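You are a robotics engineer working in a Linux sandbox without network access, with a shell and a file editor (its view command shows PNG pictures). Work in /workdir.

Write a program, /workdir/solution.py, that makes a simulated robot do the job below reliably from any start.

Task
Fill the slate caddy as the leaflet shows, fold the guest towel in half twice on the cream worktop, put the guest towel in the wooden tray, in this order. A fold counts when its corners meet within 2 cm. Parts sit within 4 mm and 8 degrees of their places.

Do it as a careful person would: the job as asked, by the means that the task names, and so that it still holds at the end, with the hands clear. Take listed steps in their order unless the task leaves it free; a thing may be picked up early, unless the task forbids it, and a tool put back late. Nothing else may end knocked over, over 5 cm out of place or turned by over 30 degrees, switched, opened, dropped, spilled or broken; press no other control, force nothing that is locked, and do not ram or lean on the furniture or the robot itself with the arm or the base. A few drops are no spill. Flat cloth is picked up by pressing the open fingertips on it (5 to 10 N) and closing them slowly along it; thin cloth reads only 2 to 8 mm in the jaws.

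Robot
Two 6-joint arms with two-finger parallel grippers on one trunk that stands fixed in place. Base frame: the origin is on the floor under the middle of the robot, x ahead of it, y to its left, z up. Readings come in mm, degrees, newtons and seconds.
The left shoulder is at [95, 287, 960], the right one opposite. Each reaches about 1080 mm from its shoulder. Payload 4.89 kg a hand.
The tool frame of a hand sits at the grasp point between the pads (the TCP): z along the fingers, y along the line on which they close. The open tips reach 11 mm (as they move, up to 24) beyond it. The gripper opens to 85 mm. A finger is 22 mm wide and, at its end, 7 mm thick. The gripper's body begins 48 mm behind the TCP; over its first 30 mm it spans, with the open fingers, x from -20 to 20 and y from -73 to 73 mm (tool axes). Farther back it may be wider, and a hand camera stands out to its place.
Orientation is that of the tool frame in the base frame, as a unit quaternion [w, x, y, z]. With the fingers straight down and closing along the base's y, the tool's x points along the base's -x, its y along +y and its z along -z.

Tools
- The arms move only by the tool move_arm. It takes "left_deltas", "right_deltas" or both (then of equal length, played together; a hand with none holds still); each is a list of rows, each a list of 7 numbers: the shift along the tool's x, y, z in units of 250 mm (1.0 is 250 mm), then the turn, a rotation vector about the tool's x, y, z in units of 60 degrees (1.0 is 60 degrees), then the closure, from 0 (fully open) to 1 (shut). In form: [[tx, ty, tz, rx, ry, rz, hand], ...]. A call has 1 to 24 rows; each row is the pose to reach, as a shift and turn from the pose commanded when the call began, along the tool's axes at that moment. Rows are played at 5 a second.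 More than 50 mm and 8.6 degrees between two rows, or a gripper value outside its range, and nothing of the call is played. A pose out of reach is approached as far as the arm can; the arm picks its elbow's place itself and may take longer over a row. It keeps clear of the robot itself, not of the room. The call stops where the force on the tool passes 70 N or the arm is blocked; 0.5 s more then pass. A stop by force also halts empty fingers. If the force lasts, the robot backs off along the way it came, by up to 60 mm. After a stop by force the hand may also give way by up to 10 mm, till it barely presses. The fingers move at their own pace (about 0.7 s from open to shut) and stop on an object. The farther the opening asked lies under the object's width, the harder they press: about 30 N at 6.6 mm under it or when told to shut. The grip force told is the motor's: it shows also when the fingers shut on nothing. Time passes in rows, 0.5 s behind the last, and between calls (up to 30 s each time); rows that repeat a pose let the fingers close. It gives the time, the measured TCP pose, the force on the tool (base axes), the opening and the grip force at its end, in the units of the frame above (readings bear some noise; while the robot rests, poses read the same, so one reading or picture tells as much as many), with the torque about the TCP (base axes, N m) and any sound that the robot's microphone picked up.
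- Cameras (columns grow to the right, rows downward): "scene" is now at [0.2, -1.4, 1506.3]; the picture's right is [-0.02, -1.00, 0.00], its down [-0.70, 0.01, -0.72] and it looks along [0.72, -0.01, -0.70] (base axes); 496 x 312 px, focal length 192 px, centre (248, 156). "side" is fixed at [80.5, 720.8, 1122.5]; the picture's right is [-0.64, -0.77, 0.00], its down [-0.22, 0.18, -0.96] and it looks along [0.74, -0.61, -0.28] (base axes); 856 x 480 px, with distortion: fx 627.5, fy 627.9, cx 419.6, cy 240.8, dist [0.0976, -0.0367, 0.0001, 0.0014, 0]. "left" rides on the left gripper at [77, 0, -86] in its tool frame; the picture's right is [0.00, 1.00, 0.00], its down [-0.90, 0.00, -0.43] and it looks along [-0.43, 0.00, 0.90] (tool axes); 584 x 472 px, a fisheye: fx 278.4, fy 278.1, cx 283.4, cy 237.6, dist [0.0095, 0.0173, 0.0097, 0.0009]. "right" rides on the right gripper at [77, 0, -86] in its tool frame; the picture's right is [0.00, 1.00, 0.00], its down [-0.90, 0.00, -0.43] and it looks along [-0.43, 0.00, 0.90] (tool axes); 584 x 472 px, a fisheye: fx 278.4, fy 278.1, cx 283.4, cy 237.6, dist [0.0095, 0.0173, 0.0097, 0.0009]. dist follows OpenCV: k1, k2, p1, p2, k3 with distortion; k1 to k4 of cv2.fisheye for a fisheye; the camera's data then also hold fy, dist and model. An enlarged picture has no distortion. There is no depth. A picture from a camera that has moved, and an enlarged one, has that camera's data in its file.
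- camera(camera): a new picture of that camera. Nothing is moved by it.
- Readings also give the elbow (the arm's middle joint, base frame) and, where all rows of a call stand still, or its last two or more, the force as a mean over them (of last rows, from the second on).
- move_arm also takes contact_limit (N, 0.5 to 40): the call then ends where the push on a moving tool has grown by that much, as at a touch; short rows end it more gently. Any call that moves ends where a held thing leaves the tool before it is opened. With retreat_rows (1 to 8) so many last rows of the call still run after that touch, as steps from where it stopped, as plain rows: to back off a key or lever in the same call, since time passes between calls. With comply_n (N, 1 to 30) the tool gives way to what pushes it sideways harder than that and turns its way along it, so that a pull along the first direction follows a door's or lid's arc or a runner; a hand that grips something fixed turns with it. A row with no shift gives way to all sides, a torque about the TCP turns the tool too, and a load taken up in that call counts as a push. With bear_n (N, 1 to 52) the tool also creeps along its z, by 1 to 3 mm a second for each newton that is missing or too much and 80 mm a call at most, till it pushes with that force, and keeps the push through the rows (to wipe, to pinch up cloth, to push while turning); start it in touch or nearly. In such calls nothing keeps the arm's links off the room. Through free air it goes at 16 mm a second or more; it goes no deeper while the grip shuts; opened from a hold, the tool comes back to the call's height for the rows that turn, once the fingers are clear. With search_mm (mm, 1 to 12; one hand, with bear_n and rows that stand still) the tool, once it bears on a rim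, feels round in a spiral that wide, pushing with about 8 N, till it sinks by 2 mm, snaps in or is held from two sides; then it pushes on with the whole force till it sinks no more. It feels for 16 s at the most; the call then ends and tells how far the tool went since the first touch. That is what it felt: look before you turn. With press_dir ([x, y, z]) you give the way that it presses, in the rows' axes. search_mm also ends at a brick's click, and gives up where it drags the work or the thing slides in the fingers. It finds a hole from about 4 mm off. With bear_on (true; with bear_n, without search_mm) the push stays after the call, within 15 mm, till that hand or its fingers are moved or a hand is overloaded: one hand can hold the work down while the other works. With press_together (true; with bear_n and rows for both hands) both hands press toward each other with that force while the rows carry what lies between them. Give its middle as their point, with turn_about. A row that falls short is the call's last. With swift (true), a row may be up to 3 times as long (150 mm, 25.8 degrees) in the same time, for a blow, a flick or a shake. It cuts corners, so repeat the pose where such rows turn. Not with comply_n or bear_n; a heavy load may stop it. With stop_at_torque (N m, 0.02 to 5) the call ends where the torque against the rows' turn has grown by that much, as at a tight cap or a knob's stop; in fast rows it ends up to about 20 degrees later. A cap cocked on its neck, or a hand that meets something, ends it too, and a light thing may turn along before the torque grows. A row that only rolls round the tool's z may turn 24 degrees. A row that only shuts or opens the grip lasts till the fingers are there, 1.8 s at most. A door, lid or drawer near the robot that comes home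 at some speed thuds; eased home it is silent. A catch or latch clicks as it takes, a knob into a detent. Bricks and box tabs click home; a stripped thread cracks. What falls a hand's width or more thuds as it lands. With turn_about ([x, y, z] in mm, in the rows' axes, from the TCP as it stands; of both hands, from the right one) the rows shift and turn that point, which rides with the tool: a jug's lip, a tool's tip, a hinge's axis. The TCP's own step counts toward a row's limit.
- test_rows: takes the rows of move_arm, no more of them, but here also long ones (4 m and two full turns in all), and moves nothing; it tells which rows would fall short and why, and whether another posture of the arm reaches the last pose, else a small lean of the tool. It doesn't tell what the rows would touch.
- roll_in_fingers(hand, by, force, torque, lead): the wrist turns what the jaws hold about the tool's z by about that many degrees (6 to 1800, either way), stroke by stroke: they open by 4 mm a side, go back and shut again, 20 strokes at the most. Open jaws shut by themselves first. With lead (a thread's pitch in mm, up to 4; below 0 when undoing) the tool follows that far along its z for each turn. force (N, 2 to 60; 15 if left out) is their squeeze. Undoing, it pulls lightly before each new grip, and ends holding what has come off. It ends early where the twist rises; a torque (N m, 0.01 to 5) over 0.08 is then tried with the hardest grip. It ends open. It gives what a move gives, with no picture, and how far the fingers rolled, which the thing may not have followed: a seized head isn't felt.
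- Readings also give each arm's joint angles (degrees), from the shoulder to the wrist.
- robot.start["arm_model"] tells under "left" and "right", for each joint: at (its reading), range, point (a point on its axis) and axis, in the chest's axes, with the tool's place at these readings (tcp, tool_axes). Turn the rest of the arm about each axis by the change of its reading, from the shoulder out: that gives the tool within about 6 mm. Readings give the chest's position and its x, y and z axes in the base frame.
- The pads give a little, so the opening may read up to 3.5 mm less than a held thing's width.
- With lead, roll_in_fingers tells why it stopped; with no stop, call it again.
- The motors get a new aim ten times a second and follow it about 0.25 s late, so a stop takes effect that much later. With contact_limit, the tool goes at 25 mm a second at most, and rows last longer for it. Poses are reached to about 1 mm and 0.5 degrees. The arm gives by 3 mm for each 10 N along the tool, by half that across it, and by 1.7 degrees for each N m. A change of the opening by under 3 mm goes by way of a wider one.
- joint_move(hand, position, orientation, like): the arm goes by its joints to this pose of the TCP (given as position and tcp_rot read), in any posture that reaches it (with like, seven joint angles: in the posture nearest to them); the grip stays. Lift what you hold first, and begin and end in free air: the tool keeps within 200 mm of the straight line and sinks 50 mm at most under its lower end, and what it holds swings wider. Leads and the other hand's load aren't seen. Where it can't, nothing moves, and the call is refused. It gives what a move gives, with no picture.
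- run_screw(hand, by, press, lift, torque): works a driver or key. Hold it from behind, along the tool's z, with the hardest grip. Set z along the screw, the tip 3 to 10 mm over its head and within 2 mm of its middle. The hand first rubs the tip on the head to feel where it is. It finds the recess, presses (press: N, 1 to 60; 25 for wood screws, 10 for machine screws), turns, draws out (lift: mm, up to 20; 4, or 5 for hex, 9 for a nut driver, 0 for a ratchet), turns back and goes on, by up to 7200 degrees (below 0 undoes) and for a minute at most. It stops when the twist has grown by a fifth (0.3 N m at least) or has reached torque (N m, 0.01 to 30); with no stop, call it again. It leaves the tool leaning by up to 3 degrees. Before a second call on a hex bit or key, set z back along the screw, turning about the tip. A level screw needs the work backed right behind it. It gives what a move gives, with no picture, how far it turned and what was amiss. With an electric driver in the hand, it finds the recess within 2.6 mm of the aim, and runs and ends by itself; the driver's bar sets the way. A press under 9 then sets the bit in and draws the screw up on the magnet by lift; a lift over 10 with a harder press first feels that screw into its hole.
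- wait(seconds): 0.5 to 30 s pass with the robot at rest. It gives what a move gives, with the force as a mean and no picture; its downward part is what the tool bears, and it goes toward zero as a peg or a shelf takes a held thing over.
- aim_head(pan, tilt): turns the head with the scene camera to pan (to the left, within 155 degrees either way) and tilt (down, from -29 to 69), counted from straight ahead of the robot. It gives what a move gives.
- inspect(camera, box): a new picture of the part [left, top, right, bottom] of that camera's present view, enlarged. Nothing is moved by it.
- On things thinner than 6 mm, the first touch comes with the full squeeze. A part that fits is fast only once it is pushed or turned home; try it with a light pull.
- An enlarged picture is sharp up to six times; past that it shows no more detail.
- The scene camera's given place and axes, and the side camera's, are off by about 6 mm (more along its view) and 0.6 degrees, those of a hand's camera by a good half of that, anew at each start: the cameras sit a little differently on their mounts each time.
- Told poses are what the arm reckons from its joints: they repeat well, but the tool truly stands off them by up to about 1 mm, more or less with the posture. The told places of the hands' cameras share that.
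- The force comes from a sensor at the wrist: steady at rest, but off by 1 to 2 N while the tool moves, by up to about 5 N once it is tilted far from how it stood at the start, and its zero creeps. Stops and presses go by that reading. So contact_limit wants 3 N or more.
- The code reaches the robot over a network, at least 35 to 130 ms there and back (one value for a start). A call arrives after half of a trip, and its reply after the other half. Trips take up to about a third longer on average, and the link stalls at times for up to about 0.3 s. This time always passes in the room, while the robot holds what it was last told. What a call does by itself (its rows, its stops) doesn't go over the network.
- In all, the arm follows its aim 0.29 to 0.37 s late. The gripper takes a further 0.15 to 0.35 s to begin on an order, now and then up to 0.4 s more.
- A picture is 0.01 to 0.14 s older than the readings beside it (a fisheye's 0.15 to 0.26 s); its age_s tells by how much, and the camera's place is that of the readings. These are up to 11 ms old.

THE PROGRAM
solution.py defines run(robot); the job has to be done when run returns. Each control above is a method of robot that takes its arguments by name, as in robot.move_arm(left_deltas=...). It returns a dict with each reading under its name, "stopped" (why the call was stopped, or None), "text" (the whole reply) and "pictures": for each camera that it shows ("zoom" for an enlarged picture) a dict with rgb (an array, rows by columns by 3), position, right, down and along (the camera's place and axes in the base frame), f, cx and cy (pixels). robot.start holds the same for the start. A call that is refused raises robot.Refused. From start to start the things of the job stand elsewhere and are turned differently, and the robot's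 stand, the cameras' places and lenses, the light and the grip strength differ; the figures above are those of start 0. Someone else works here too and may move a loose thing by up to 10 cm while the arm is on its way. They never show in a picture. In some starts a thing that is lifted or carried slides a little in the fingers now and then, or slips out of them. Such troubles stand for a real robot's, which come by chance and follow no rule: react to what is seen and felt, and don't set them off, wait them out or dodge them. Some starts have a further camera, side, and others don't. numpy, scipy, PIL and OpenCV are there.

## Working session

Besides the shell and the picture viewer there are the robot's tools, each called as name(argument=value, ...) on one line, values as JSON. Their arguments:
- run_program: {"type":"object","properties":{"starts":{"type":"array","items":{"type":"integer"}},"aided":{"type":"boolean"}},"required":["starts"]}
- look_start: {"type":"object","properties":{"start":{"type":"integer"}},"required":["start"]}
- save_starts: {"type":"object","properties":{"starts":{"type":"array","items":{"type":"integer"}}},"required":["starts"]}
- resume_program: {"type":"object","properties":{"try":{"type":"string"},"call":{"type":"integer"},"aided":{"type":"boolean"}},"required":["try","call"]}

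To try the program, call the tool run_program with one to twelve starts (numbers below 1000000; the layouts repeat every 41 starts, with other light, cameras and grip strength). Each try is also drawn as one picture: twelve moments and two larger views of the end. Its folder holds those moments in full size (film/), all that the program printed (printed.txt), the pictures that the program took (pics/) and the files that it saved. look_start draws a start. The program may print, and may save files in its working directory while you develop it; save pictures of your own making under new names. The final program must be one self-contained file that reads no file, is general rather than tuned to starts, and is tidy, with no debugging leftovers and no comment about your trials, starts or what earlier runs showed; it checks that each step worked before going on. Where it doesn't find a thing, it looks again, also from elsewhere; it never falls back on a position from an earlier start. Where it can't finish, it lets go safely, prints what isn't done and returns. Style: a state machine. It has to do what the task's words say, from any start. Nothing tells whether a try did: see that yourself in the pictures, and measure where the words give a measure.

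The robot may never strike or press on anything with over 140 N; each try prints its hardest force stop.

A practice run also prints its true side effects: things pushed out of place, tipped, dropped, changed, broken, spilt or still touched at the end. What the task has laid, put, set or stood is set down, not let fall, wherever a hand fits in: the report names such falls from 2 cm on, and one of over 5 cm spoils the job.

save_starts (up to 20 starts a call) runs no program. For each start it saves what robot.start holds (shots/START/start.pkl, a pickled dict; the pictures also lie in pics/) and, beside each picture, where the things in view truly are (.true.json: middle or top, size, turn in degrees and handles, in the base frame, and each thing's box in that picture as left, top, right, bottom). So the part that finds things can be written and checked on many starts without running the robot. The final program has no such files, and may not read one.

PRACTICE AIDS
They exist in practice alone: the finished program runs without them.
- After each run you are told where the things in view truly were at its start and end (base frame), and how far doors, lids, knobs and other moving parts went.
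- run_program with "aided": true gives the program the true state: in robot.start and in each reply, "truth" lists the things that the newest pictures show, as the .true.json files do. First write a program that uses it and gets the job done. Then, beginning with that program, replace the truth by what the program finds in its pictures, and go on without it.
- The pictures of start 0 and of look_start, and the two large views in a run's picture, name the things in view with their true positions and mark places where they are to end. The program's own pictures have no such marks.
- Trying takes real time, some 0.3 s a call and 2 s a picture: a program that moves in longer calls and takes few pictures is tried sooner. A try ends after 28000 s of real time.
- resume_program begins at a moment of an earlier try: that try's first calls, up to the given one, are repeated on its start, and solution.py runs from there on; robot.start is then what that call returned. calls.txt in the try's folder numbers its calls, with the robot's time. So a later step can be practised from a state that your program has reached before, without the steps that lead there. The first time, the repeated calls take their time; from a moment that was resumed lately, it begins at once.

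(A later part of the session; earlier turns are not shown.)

View /workdir/out/m.png

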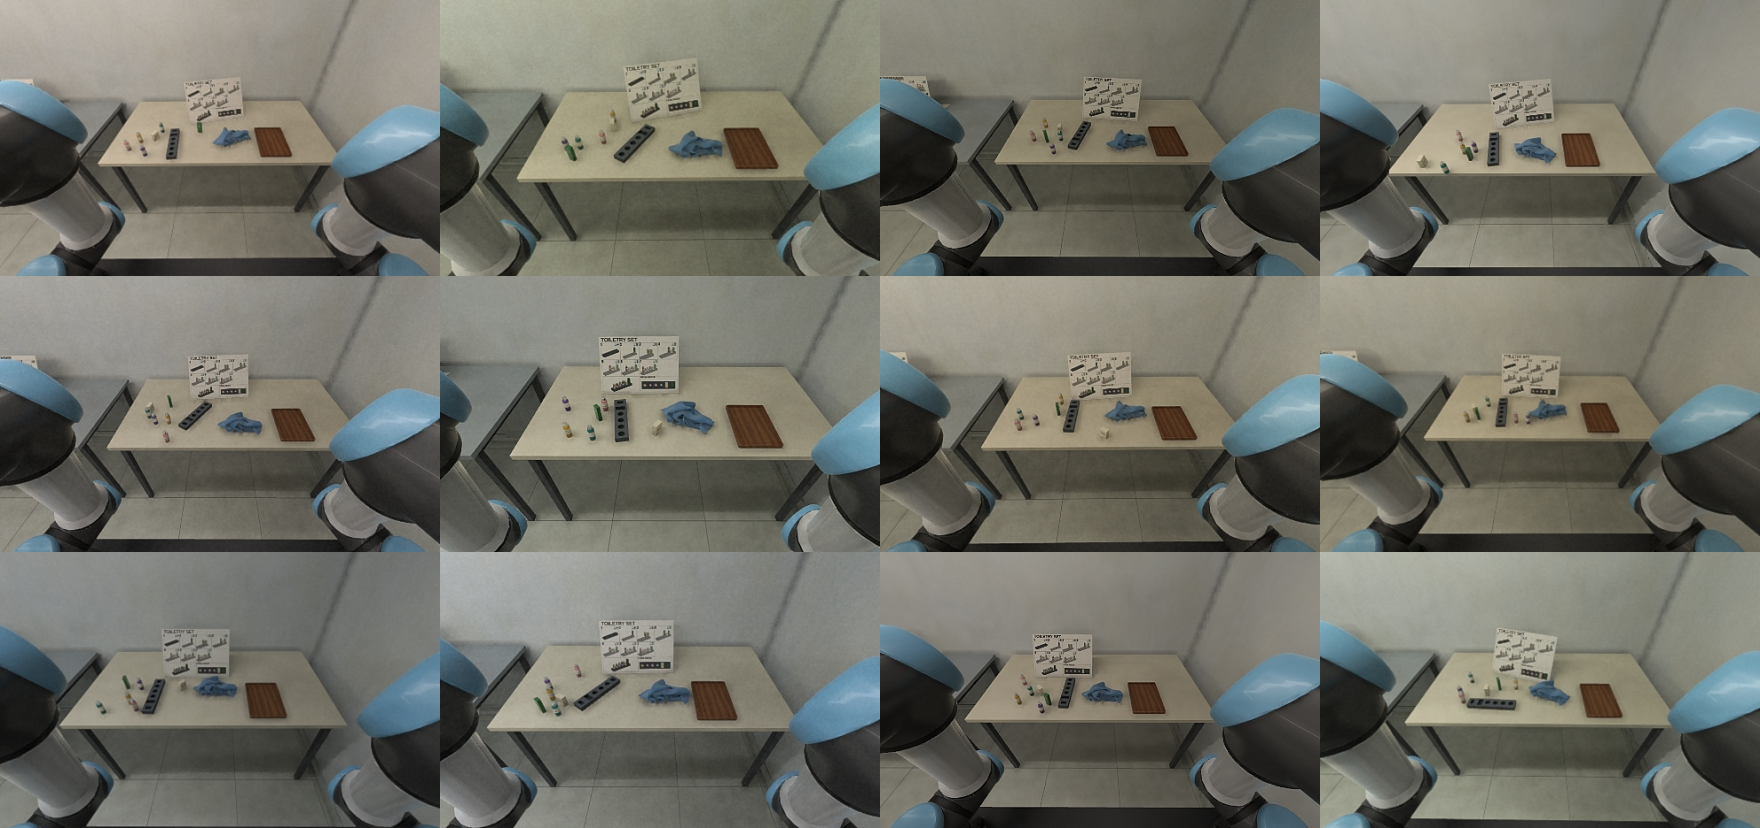

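View /workdir/out/n.png

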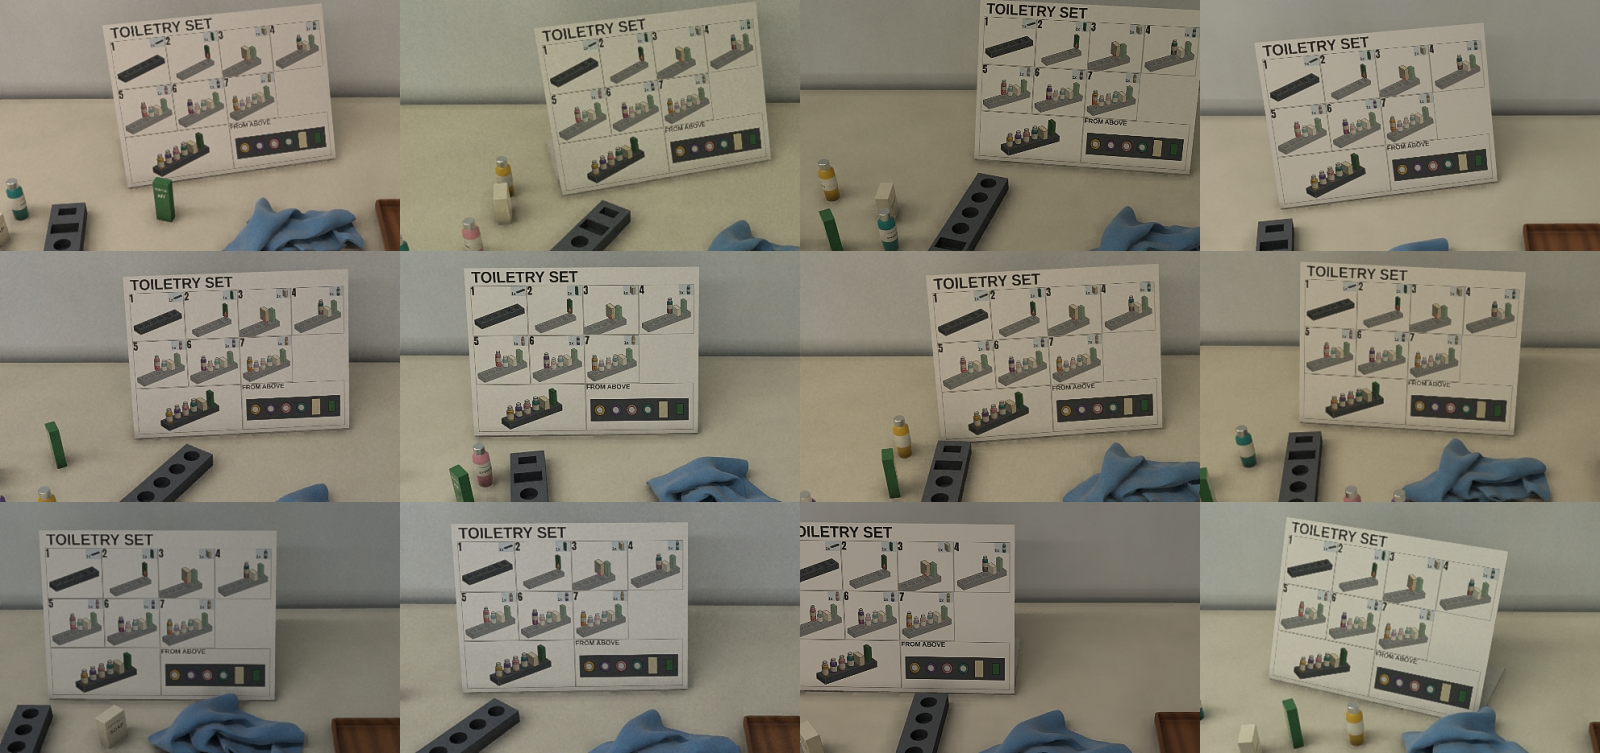

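```bash
cd /workdir && ls -la . dev runs | head -120
```

```text
.:
total 56
drwxr-xr-x  8 agent agent  4096 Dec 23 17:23 .
drwxr-xr-x 22 root  root   4096 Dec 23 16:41 ..
drwxr-xr-x  2 agent agent  4096 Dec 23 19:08 dev
drwxr-xr-x  2 agent agent  4096 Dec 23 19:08 out
drwxr-xr-x  2 agent agent  4096 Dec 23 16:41 pics
drwxr-xr-x 45 agent agent  4096 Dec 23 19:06 runs
drwxr-xr-x 62 agent agent  4096 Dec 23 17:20 shots
-rw-r--r--  1 agent agent 15101 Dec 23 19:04 solution.py
drwxr-xr-x  3 agent agent  4096 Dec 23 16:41 start0

dev:
total 120
drwxr-xr-x 2 agent agent  4096 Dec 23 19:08 .
drwxr-xr-x 8 agent agent  4096 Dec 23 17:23 ..
-rw-r--r-- 1 agent agent 10547 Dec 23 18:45 a_base.py
-rw-r--r-- 1 agent agent  1015 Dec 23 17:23 e1.py
-rw-r--r-- 1 agent agent   926 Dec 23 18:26 e10.py
-rw-r--r-- 1 agent agent  1078 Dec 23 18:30 e11.py
-rw-r--r-- 1 agent agent  2009 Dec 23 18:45 e12.py
-rw-r--r-- 1 agent agent   496 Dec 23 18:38 e13.py
-rw-r--r-- 1 agent agent  1211 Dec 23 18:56 e14.py
-rw-r--r-- 1 agent agent  1549 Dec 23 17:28 e2.py
-rw-r--r-- 1 agent agent  3238 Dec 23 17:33 e3.py
-rw-r--r-- 1 agent agent  1918 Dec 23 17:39 e4.py
-rw-r--r-- 1 agent agent  2508 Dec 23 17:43 e5.py
-rw-r--r-- 1 agent agent  1236 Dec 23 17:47 e6.py
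-rw-r--r-- 1 agent agent  3882 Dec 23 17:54 e7.py
-rw-r--r-- 1 agent agent  1128 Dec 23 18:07 e8.py
-rw-r--r-- 1 agent agent  1382 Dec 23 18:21 e9.py
-rwxr-xr-x 1 agent agent   212 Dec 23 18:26 last.sh
-rw-r--r-- 1 agent agent   783 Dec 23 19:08 lib.py
-rwxr-xr-x 1 agent agent   645 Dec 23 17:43 mm.sh
-rw-r--r-- 1 agent agent   940 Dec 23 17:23 mont.py
-rw-r--r-- 1 agent agent  2176 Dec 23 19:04 s1.py
-rw-r--r-- 1 agent agent   873 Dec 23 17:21 summ.py
-rw-r--r-- 1 agent agent  1359 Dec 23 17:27 t_kin.py
-rw-r--r-- 1 agent agent   934 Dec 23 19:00 v_scan.py
-rw-r--r-- 1 agent agent  4093 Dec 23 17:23 x0.py
-rw-r--r-- 1 agent agent  2378 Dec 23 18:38 x_dev.py
-rw-r--r-- 1 agent agent  1261 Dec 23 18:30 x_fold.py

runs:
total 180
drwxr-xr-x 45 agent agent 4096 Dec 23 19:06 .
drwxr-xr-x  8 agent agent 4096 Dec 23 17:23 ..
drwxr-xr-x  4 agent agent 4096 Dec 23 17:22 004_start0
drwxr-xr-x  4 agent agent 4096 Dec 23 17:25 005_start4
drwxr-xr-x  4 agent agent 4096 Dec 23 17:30 006_start4
drwxr-xr-x  4 agent agent 4096 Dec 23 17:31 006_start6
drwxr-xr-x  4 agent agent 4096 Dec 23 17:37 007_start10
drwxr-xr-x  4 agent agent 4096 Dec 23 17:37 007_start4
drwxr-xr-x  4 agent agent 4096 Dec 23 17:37 007_start9
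drwxr-xr-x  4 agent agent 4096 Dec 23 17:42 008_start13
drwxr-xr-x  4 agent agent 4096 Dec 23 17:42 008_start3
drwxr-xr-x  4 agent agent 4096 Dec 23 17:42 008_start9
drwxr-xr-x  4 agent agent 4096 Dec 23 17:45 009_start13
drwxr-xr-x  4 agent agent 4096 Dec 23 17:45 009_start3
drwxr-xr-x  4 agent agent 4096 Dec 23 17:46 009_start9
drwxr-xr-x  4 agent agent 4096 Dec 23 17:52 010_start3
drwxr-xr-x  4 agent agent 4096 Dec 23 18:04 011_start12
drwxr-xr-x  4 agent agent 4096 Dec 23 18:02 011_start16
drwxr-xr-x  4 agent agent 4096 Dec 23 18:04 011_start23
drwxr-xr-x  4 agent agent 4096 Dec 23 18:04 011_start3
drwxr-xr-x  4 agent agent 4096 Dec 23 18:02 011_start31
drwxr-xr-x  4 agent agent 4096 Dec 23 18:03 011_start9
drwxr-xr-x  4 agent agent 4096 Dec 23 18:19 012_start16
drwxr-xr-x  4 agent agent 4096 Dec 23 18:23 013_start16
drwxr-xr-x  4 agent agent 4096 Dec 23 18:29 014_start16
drwxr-xr-x  4 agent agent 4096 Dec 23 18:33 015_start16
drwxr-xr-x  4 agent agent 4096 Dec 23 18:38 016_start16
drwxr-xr-x  4 agent agent 4096 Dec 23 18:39 017_start16
drwxr-xr-x  4 agent agent 4096 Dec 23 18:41 018_start16
drwxr-xr-x  4 agent agent 4096 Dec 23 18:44 019_start16
drwxr-xr-x  4 agent agent 4096 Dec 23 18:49 020_start16
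drwxr-xr-x  4 agent agent 4096 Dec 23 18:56 021_start16
drwxr-xr-x  4 agent agent 4096 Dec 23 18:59 022_start16
drwxr-xr-x  4 agent agent 4096 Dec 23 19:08 023_start0
drwxr-xr-x  4 agent agent 4096 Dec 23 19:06 023_start1
drwxr-xr-x  4 agent agent 4096 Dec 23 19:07 023_start11
drwxr-xr-x  4 agent agent 4096 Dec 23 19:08 023_start17
drwxr-xr-x  4 agent agent 4096 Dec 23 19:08 023_start22
drwxr-xr-x  4 agent agent 4096 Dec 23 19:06 023_start25
drwxr-xr-x  4 agent agent 4096 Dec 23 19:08 023_start31
drwxr-xr-x  4 agent agent 4096 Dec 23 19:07 023_start33
drwxr-xr-x  4 agent agent 4096 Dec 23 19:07 023_start34
drwxr-xr-x  4 agent agent 4096 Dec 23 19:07 023_start40
drwxr-xr-x  4 agent agent 4096 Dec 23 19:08 023_start5
drwxr-xr-x  4 agent agent 4096 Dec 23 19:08 023_start8
```

```bash
cd /workdir && cat dev/a_base.py
```

```text
import cv2
import numpy as np
from scipy import ndimage
from scipy.optimize import least_squares
from scipy.spatial.transform import Rotation

HANDS = ("left", "right")
UP = np.array([0.0, 0.0, 1.0])


class Trouble(Exception):
    """A step did not work."""


def unit(v):
    v = np.asarray(v, float)
    return v / max(np.linalg.norm(v), 1e-9)


def dist(a, b):
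    return float(np.linalg.norm(np.asarray(a, float) - np.asarray(b, float)))


def heading(degrees):
    return np.array([np.cos(np.radians(degrees)), np.sin(np.radians(degrees))])


def bearing(v):
    return float(np.degrees(np.arctan2(v[1], v[0])))


def wrap(angle, period=360.0):
    return (angle + period / 2) % period - period / 2


def across(v):
    return np.array([-v[1], v[0]])


def at(xy, z):
    return np.array([xy[0], xy[1], z], float)


def turn(rotvec_degrees):
    return Rotation.from_rotvec(np.asarray(rotvec_degrees, float), degrees=True).as_matrix()


def spin(degrees):
    c, s = heading(degrees)
    return np.array([[c, -s, 0], [s, c, 0], [0, 0, 1.0]])


# ----------------------------------------------------------------------------
# Poses and kinematics
# ----------------------------------------------------------------------------

FINGERS_DOWN = np.diag([-1.0, 1.0, -1.0])
ARM_BASE = {"left": np.array([60.0, 420.0, 960.0]), "right": np.array([60.0, -420.0, 960.0])}
INWARD = {"left": -1.0, "right": 1.0}
UPPER_ARM, FOREARM, WRIST_SIDE, WRIST_OUT, WRIST_TO_TCP = 425.0, 392.1, 133.3, 99.7, 242.0
CAMERA_ON_HAND = np.array([77.0, 0.0, -86.0])
FULL_OPENING = 85.0


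class Pose:
    """A place of the TCP with the fingers' direction and opening.

    The fingers point down and are turned by yaw (at 0 they close along y and the hand's
    camera looks ahead); then they lean toward the level vector lean by its length in degrees.
    """

    def __init__(self, p, yaw=0.0, lean=(0.0, 0.0), gap=FULL_OPENING):
        self.p = np.array(p, float)
        self.yaw = float(yaw)
        self.lean = np.array(lean, float)
        self.gap = float(gap)

    @classmethod
    def from_matrix(cls, p, matrix, gap=FULL_OPENING):
        z = matrix[:, 2]
        lean = unit(z[:2]) * np.degrees(np.arccos(np.clip(-z[2], -1, 1)))
        level = turn([lean[1], -lean[0], 0]).T @ matrix
        return cls(p, bearing(-level[:, 0]), lean, gap)

    @property
    def R(self):
        return turn([self.lean[1], -self.lean[0], 0]) @ spin(self.yaw) @ FINGERS_DOWN

    def but(self, **changes):
        values = dict(p=self.p, yaw=self.yaw, lean=self.lean, gap=self.gap)
        values.update(changes)
        return Pose(**values)

    def moved(self, shift):
        return self.but(p=self.p + shift)

    def lifted(self, z):
        return self.but(p=at(self.p, z))

    def toward(self, other, t):
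        return Pose(self.p + (other.p - self.p) * t, self.yaw + (other.yaw - self.yaw) * t,
                    self.lean + (other.lean - self.lean) * t, self.gap + (other.gap - self.gap) * t)


def outward(hand, p):
    """The direction, in degrees, in which the arm lies when its hand is over p."""
    d = np.asarray(p)[:2] - ARM_BASE[hand][:2]
    side = np.arcsin(min(1.0, WRIST_SIDE / np.linalg.norm(d)))
    return bearing(d) - INWARD[hand] * np.degrees(side)


def unwound(hand, p, yaw, period=360.0):
    """The equivalent yaw that twists the wrist least."""
    middle = outward(hand, p)
    return middle + wrap(yaw - middle, period)


def posture(hand, pose, spare=8.0):
    """The arm's joints in the base frame (elbow and three at the wrist), or None out of reach."""
    R, base = pose.R, ARM_BASE[hand]
    z = R[:, 2]
    wrist3 = pose.p - WRIST_TO_TCP * z
    if dist(wrist3[:2], base[:2]) < 2 * WRIST_SIDE:
        return None
    u = at(heading(outward(hand, wrist3)), 0)
    n = at(across(u), 0)
    if abs(z @ n) > 0.94:
        return None
    axis = unit(np.cross(z, n))
    wrist2 = wrist3 - WRIST_OUT * axis
    wrist1 = wrist2 - INWARD[hand] * WRIST_SIDE * n
    r, h = (wrist1 - base) @ u, wrist1[2] - base[2]
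    span = np.hypot(r, h)
    if not 200 < span < UPPER_ARM + FOREARM - spare:
        return None
    roll = np.degrees(np.arctan2(np.cross(axis, -R[:, 0]) @ z, -axis @ R[:, 0]))
    if abs(roll) > 168 or abs(pose.yaw - outward(hand, wrist3) + roll) > 90:
        return None
    rise = np.arctan2(h, r) + np.arccos((span ** 2 + UPPER_ARM ** 2 - FOREARM ** 2) / (2 * span * UPPER_ARM))
    elbow = base + UPPER_ARM * (np.cos(rise) * u + np.sin(rise) * UP)
    forearm = np.degrees(np.arctan2((wrist1 - elbow) @ u, (wrist1 - elbow)[2])) % 360
    if forearm + np.degrees(np.arctan2(axis[2], axis @ u)) > 269:
        return None
    return elbow, wrist1, wrist2, wrist3


def reachable(hand, *poses, spare=8.0):
    return all(posture(hand, pose, spare) is not None for pose in poses)


def within_reach(hand, pose, spare=10.0):
    """The pose, leant outward as little as it takes to reach it."""
    out = heading(outward(hand, pose.p))
    for tilt in range(0, 62, 2):
        leant = pose.but(lean=pose.lean + out * tilt)
        if reachable(hand, leant, spare=spare):
            return leant
    raise Trouble(f"the {hand} hand does not reach {pose.p.round()}")


def limbs(hand, pose):
    """Balls (middles and radii) that cover the hand, the wrist and the forearm."""
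    joints = posture(hand, pose, spare=0.0)
    if joints is None:
        return None
    elbow, wrist1, wrist2, wrist3 = joints
    x, y, z = pose.R.T
    half = pose.gap / 2 + 6
    rods = [(pose.p + 12 * z + side * half * y, pose.p - 45 * z + side * half * y, 13) for side in (-1, 1)]
    rods += [(pose.p - 70 * z - 52 * y, pose.p - 70 * z + 52 * y, 22),
             (pose.p - 105 * z, wrist3 - 20 * z, 45),
             (pose.p - 115 * z, pose.p + pose.R @ CAMERA_ON_HAND, 22),
             (wrist3, wrist2 + 20 * unit(wrist2 - wrist3), 48),
             (wrist2, wrist1 + 20 * unit(wrist1 - wrist2), 48),
             (wrist1, elbow, 48)]
    middles = np.concatenate([np.linspace(a, b, 10) for a, b, _ in rods])
    return middles, np.repeat([radius for _, _, radius in rods], 10)


def clearance(left, right):
    """The room between the two arms at these poses; negative if they meet or do not reach."""
    a, b = limbs("left", left), limbs("right", right)
    if a is None or b is None:
        return -100.0
    return float((np.linalg.norm(a[0][:, None] - b[0][None], axis=2) - a[1][:, None] - b[1][None]).min())


def tip_length(gap):
    """How far the fingertips stand out beyond the TCP at this opening."""
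    return float(np.interp(gap, [0, 20, 35, 51, 68, 85], [24.3, 23.9, 22.8, 20.5, 16.7, 11.0]))


# ----------------------------------------------------------------------------
# Moving
# ----------------------------------------------------------------------------

class Arms:
    """Turns poses in the base frame into the robot's rows and keeps its latest readings."""

    def __init__(self, robot):
        self.robot = robot
        self.readings = robot.start
        self.aim = {}
        for hand in HANDS:
            squeezing = self.readings[hand + "_finger_force"] > 3
            self.aim[hand] = self.measured(hand).but(gap=0 if squeezing else min(self.width(hand), FULL_OPENING))

    def measured(self, hand):
        w, x, y, z = self.readings[hand + "_tcp_rot"]
        pose = Pose.from_matrix(self.readings[hand + "_position"], Rotation.from_quat([x, y, z, w]).as_matrix())
        return pose.but(yaw=unwound(hand, pose.p, pose.yaw), gap=self.width(hand))

    def width(self, hand):
        return self.readings[hand + "_grip_width"]

    def force(self, hand):
        return np.array(self.readings[hand + "_force"])

    def wait(self, seconds):
        self.readings = self.robot.wait(seconds=seconds)

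    def is_off(self, hand):
        pose, aim = self.measured(hand), self.aim[hand]
        return dist(pose.p, aim.p) > 15 or Rotation.from_matrix(pose.R.T @ aim.R).magnitude() > 0.1

    def resync(self, hand):
        """Takes the measured pose as the one from which the next rows count."""
        pose, old = self.measured(hand), self.aim[hand]
        self.aim[hand] = pose.but(yaw=old.yaw + wrap(pose.yaw - old.yaw), gap=old.gap)

    def play(self, rows, **options):
        """Plays lists of poses, one pose a row. Returns why it was stopped, or None."""
        count = max(len(poses) for poses in rows.values())
        rows = {hand: poses + poses[-1:] * (count - len(poses)) for hand, poses in rows.items()}
        for first in range(0, count, 24):
            deltas = {}
            for hand, poses in rows.items():
                origin, back = self.aim[hand].p, self.aim[hand].R.T
                deltas[hand + "_deltas"] = [
                    [*(back @ (pose.p - origin) / 250).tolist(),
                     *(Rotation.from_matrix(back @ pose.R).as_rotvec(degrees=True) / 60).tolist(),
                     float(np.clip(1 - pose.gap / FULL_OPENING, 0, 1))] for pose in poses[first:first + 24]]
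            self.readings = self.robot.move_arm(**deltas, **options)
            stopped = self.readings["stopped"]
            yielding = "bear_n" in options
            short = False
            for hand, poses in rows.items():
                self.aim[hand] = poses[first:first + 24][-1]
                short |= self.is_off(hand) and not (stopped or yielding)
                self.resync(hand)
            if short:
                raise Trouble("an arm fell short of its pose")
            if stopped:
                return stopped
        return None

    def move(self, goals, step=46.0, rows=1, hold=0, **options):
        """Moves hands together along straight legs; goals holds a pose or a list of poses for each hand."""
        legs = {hand: [self.aim[hand]] + (way if isinstance(way, list) else [way]) for hand, way in goals.items()}
        count = max(len(way) for way in legs.values())
        legs = {hand: way + way[-1:] * (count - len(way)) for hand, way in legs.items()}
        played = {hand: [] for hand in legs}
        for k in range(1, count):
            n = rows
            for way in legs.values():
                a, b = way[k - 1], way[k]
                angle = np.hypot(b.yaw - a.yaw, dist(a.lean, b.lean))
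                n = max(n, int(np.ceil(dist(a.p, b.p) / step)), int(np.ceil(angle / 7.5)))
            for hand, way in legs.items():
                played[hand] += [way[k - 1].toward(way[k], j / n) for j in range(1, n + 1)]
        return self.play({hand: poses + poses[-1:] * hold for hand, poses in played.items()}, **options)
```

```bash
cd /workdir && cat dev/x_dev.py dev/x_fold.py dev/s1.py dev/lib.py dev/summ.py dev/last.sh
```

```text
import time, pickle, json, builtins
_LOG=open('log.txt','a')
def print(*a,**k):
    builtins.print(*a,file=_LOG,flush=True)
class Spy:
    """Wraps the robot: remembers truth, logs stops."""
    def __init__(s,robot):
        s._r=robot; s.start=robot.start; s.Refused=robot.Refused; s.truth={}; s._note(robot.start); s.cams={}; s.n=0; s.t0=time.time()
    def _note(s,r):
        for t in r.get('truth') or []: s.truth[t['name']]=t
        if 'left_position' in r: s.r=r
        return r
    def __getattr__(s,k):
        f=getattr(s._r,k)
        def g(**a):
            r=s._note(f(**a)); s.n+=1
            if r.get('stopped') and 'changed by as much' not in r['stopped']: print('  STOP',s.n,r['stopped'][:200])
            return r
        return g
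    def zoom(s,cam,p,rad):
        if cam not in s.cams or cam in HANDS:
            s.cams[cam]=s.camera(camera=cam)['pictures'][cam]
        c=s.cams[cam]; d=np.array(p)-c['position']; v=np.array([d@c['right'],d@c['down'],d@c['along']])
        if c.get('model')=='fisheye':
            th=np.arctan2(np.hypot(*v[:2]),v[2]); u=v[:2]/np.hypot(*v[:2])*th*c['f']; k=c['f']*rad/np.linalg.norm(v)
        else: u=v[:2]/v[2]*c['f']; k=c['f']*rad/v[2]
        u=u+[c['cx'],c['cy']]; H,W=c['rgb'].shape[:2]
        ky=k if cam in HANDS else k*0.63
        box=[int(max(0,u[0]-k)),int(max(0,u[1]-ky)),int(min(W,u[0]+k)),int(min(H,u[1]+ky))]
        return s.inspect(camera=cam,box=box)['pictures']['zoom']
    def st(s,tag=''):
        r=s.r
        print(f'[{s.n} {time.time()-s.t0:.0f}s]',tag,'t',r['t'],*[f"{h[0]} {np.round(r[h+'_position']).astype(int).tolist()} F{r[h+'_force']} w{r[h+'_grip_width']}" for h in HANDS])
    def own(s): return np.array(s.truth['guest towel']['own_corners'])
    def tw(s,tag=''):
        t=s.truth['guest towel']; print('    towel',np.array(t['own_corners']).astype(int).tolist(),'open',t['lies_open'],'top',t['top_z'],{k:v for k,v in t.items() if k not in('name','centre','own_corners','lies_open','top_z','corners','box')} or '')
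    def snap(s,tag,p,rad=300,cams=('scene','side')):
        for c in cams: s.zoom(c,p,rad)
        s.st(tag); s.tw(tag)
def tr(S,A,hand,poses):
    o,b=A.aim[hand].p,A.aim[hand].R.T
    rows=[[*(b@(p.p-o)/250).tolist(),*(Rotation.from_matrix(b@p.R).as_rotvec(degrees=True)/60).tolist(),0.0] for p in poses]
    r=S.test_rows(**{hand+'_deltas':rows}); return r
def pinch2(A,S,spots,gap=30,press=7,z0=780,rows=4):
    tops={h:P.but(gap=gap).lifted(830) for h,P in spots.items()}
    A.move({h:[t,t.lifted(z0)] for h,t in tops.items()})
    for h in tops:
        A.move({h:tops[h].lifted(750)},contact_limit=4)
        A.move({h:A.aim[h].but(gap=0)},rows=rows,bear_n=press); S.st('pinch')
        A.move({h:tops[h].lifted(A.aim[h].p[2]+8).but(gap=0)})
    S.st('up'); S.tw()
def epinch(A,S,hand,P,press,rows,tag,z0=785):
    top=P.lifted(max(830,z0+20))
    A.move({hand:[top,top.lifted(z0)]})
    A.move({hand:top.lifted(745)},contact_limit=4); S.st(tag+' touch')
    opt={}
    if np.linalg.norm(P.lean)>1: opt['press_dir']=(A.aim[hand].R.T@-UP).tolist()
    A.move({hand:A.aim[hand].but(gap=0)},rows=rows,bear_n=press,**opt); S.st(tag+' pinch')
    return top.but(gap=0,p=A.aim[hand].p)
def pinch_both(A,S,spots,press=10,rows=5):
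    tops={h:P.lifted(840) for h,P in spots.items()}
    A.move({h:[t,t.lifted(780)] for h,t in tops.items()})
    A.move({h:t.lifted(772) for h,t in tops.items()})
    A.move({h:A.aim[h] for h in tops},rows=5,bear_n=press); S.st('bear')
    A.move({h:A.aim[h].but(gap=0) for h in tops},rows=rows,bear_n=press); S.st('pinch')
    return {h:t.but(gap=0,p=A.aim[h].p) for h,t in tops.items()}
PARTS=['dental kit','guest soap','mini shower gel','mini lotion','mini conditioner','mini shampoo']
def run(robot):
    S=Spy(robot); A=Arms(S); D=[]
    def keep(tag,pic): D.append(dict(tag=tag,pic=pic,truth=dict(S.truth),aim={h:vars(A.aim[h]) for h in HANDS}))
    def box(cam,c,u,w):
        H,W=c['rgb'].shape[:2]; h=w*H/W
        x=np.clip(u[0]-w/2,0,W-w); y=np.clip(u[1]-h/2,0,H-h)
        return S.inspect(camera=cam,box=[int(x),int(y),int(x+w),int(y+h)])['pictures']['zoom']
    def px(c,p):
        d=np.array(p)-c['position']; return np.array([d@c['right'],d@c['down']])/(d@c['along'])*c['f']+[c['cx'],c['cy']]
    A.move({'left':Pose([300,740,1060],50),'right':Pose([330,-660,1060],-30)})
    S.aim_head(pan=0,tilt=42)
    c=S.camera(camera='scene')['pictures']['scene']; keep('scene',c)
    for y in (520,200,-120,-380):
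        keep('zoom',box('scene',c,px(c,[800,y,770]),c['f']*0.52))
    keep('leaflet',box('scene',c,px(c,[1050,80,850]),c['f']*0.6))
    T=S.truth; cad=np.array(T['slate caddy']['centre']); tray=np.array(T['towel tray']['top'])
    tw=np.array(T['guest towel']['centre'])
    for i,(dx,dy,z,yaw) in enumerate([(-20,0,930,0),(-20,-30,900,-80),(-20,30,900,80)]):
        P=within_reach('left',Pose([cad[0]+dx,cad[1]+dy,z],yaw))
        Q=within_reach('right',Pose([tray[0]+dx,tray[1]+dy,z],yaw))
        A.move({'left':P,'right':Q},hold=2)
        for h in HANDS: keep('cal '+h,S.camera(camera=h)['pictures'][h])
    A.move({'left':within_reach('left',Pose([740,450,1020],0)),'right':within_reach('right',Pose([tw[0]-30,tw[1]-30,930],0))},hold=2)
    keep('survey',S.camera(camera='left')['pictures']['left']); keep('heap',S.camera(camera='right')['pictures']['right'])
    A.move({'right':Pose([400,-560,1060],-30)})
    for n in PARTS:
        t=T[n]; p=np.array(t['centre'])
        yaw=unwound('left',p,t['yaw']-90,180) if 'mini' not in n else outward('left',p)
        A.move({'left':within_reach('left',Pose(at(p,880),yaw))},hold=2)
        keep(n,S.camera(camera='left')['pictures']['left'])
        keep(n+' zoom',S.inspect(camera='left',box=[183,120,383,320])['pictures']['zoom'])
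    pickle.dump(D,open('survey.pkl','wb')); S.st('end')
import pickle,glob,numpy as np,cv2
def surveys(prefix='023'):
    return {int(f.split('start')[1].split('/')[0]):pickle.load(open(f,'rb')) for f in sorted(glob.glob(f'/workdir/runs/{prefix}_*/survey.pkl'))}
def get(D,tag): return [d for d in D if d['tag']==tag]
def show(ims,cols,w=None,name='m'):
    if w: ims=[cv2.resize(m,(w,int(m.shape[0]*w/m.shape[1])),interpolation=cv2.INTER_AREA if w<m.shape[1] else cv2.INTER_CUBIC) for m in ims]
    ims=[np.dstack([m]*3) if m.ndim==2 else m for m in ims]
    h=max(m.shape[0] for m in ims); w=max(m.shape[1] for m in ims)
    W=np.zeros((h*((len(ims)+cols-1)//cols),w*cols,3),np.uint8)
    for i,m in enumerate(ims): W[i//cols*h:i//cols*h+m.shape[0],i%cols*w:i%cols*w+m.shape[1]]=m
    cv2.imwrite(f'/workdir/out/{name}.png',W[...,::-1])
import json,glob,pickle,numpy as np
def truth(s):
    T={}
    for f in glob.glob(f'/workdir/shots/{s}/pics/*.true.json'):
        for t in json.load(open(f))['things']: T[t['name']]=t
    return T
STD=['slate caddy','mini shampoo','mini conditioner','mini lotion','mini shower gel','guest soap','dental kit','guest towel','cream worktop','towel tray']
if __name__=='__main__':
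  for s in range(60):
    T=truth(s); d=pickle.load(open(f'/workdir/shots/{s}/start.pkl','rb'))
    w=T.get('cream worktop'); tr=T.get('towel tray'); c=T['slate caddy']; tw=T['guest towel']
    print(s,'top',w and w['top'],'tray',tr and tr['top'][:2],'caddy',c['centre'][:2],c['yaw'],c['size'],'towel',tw['centre'][:2],[ (k,T[k].get('centre',T[k].get('top')),T[k]['size']) for k in T if k not in STD],[k for k in STD if k not in T], d['head pan, tilt'], d['left_position'], d['right_position'])
#!/bin/bash
# last.sh n cols width : log and last n zooms of newest run
d=$(ls -dt /workdir/runs/* | head -1); date +%T; cat $d/log.txt; python3 /workdir/dev/mont.py $d 'pics/*zoom.png' ${2:-3} ${3:-500} -$1 999
```

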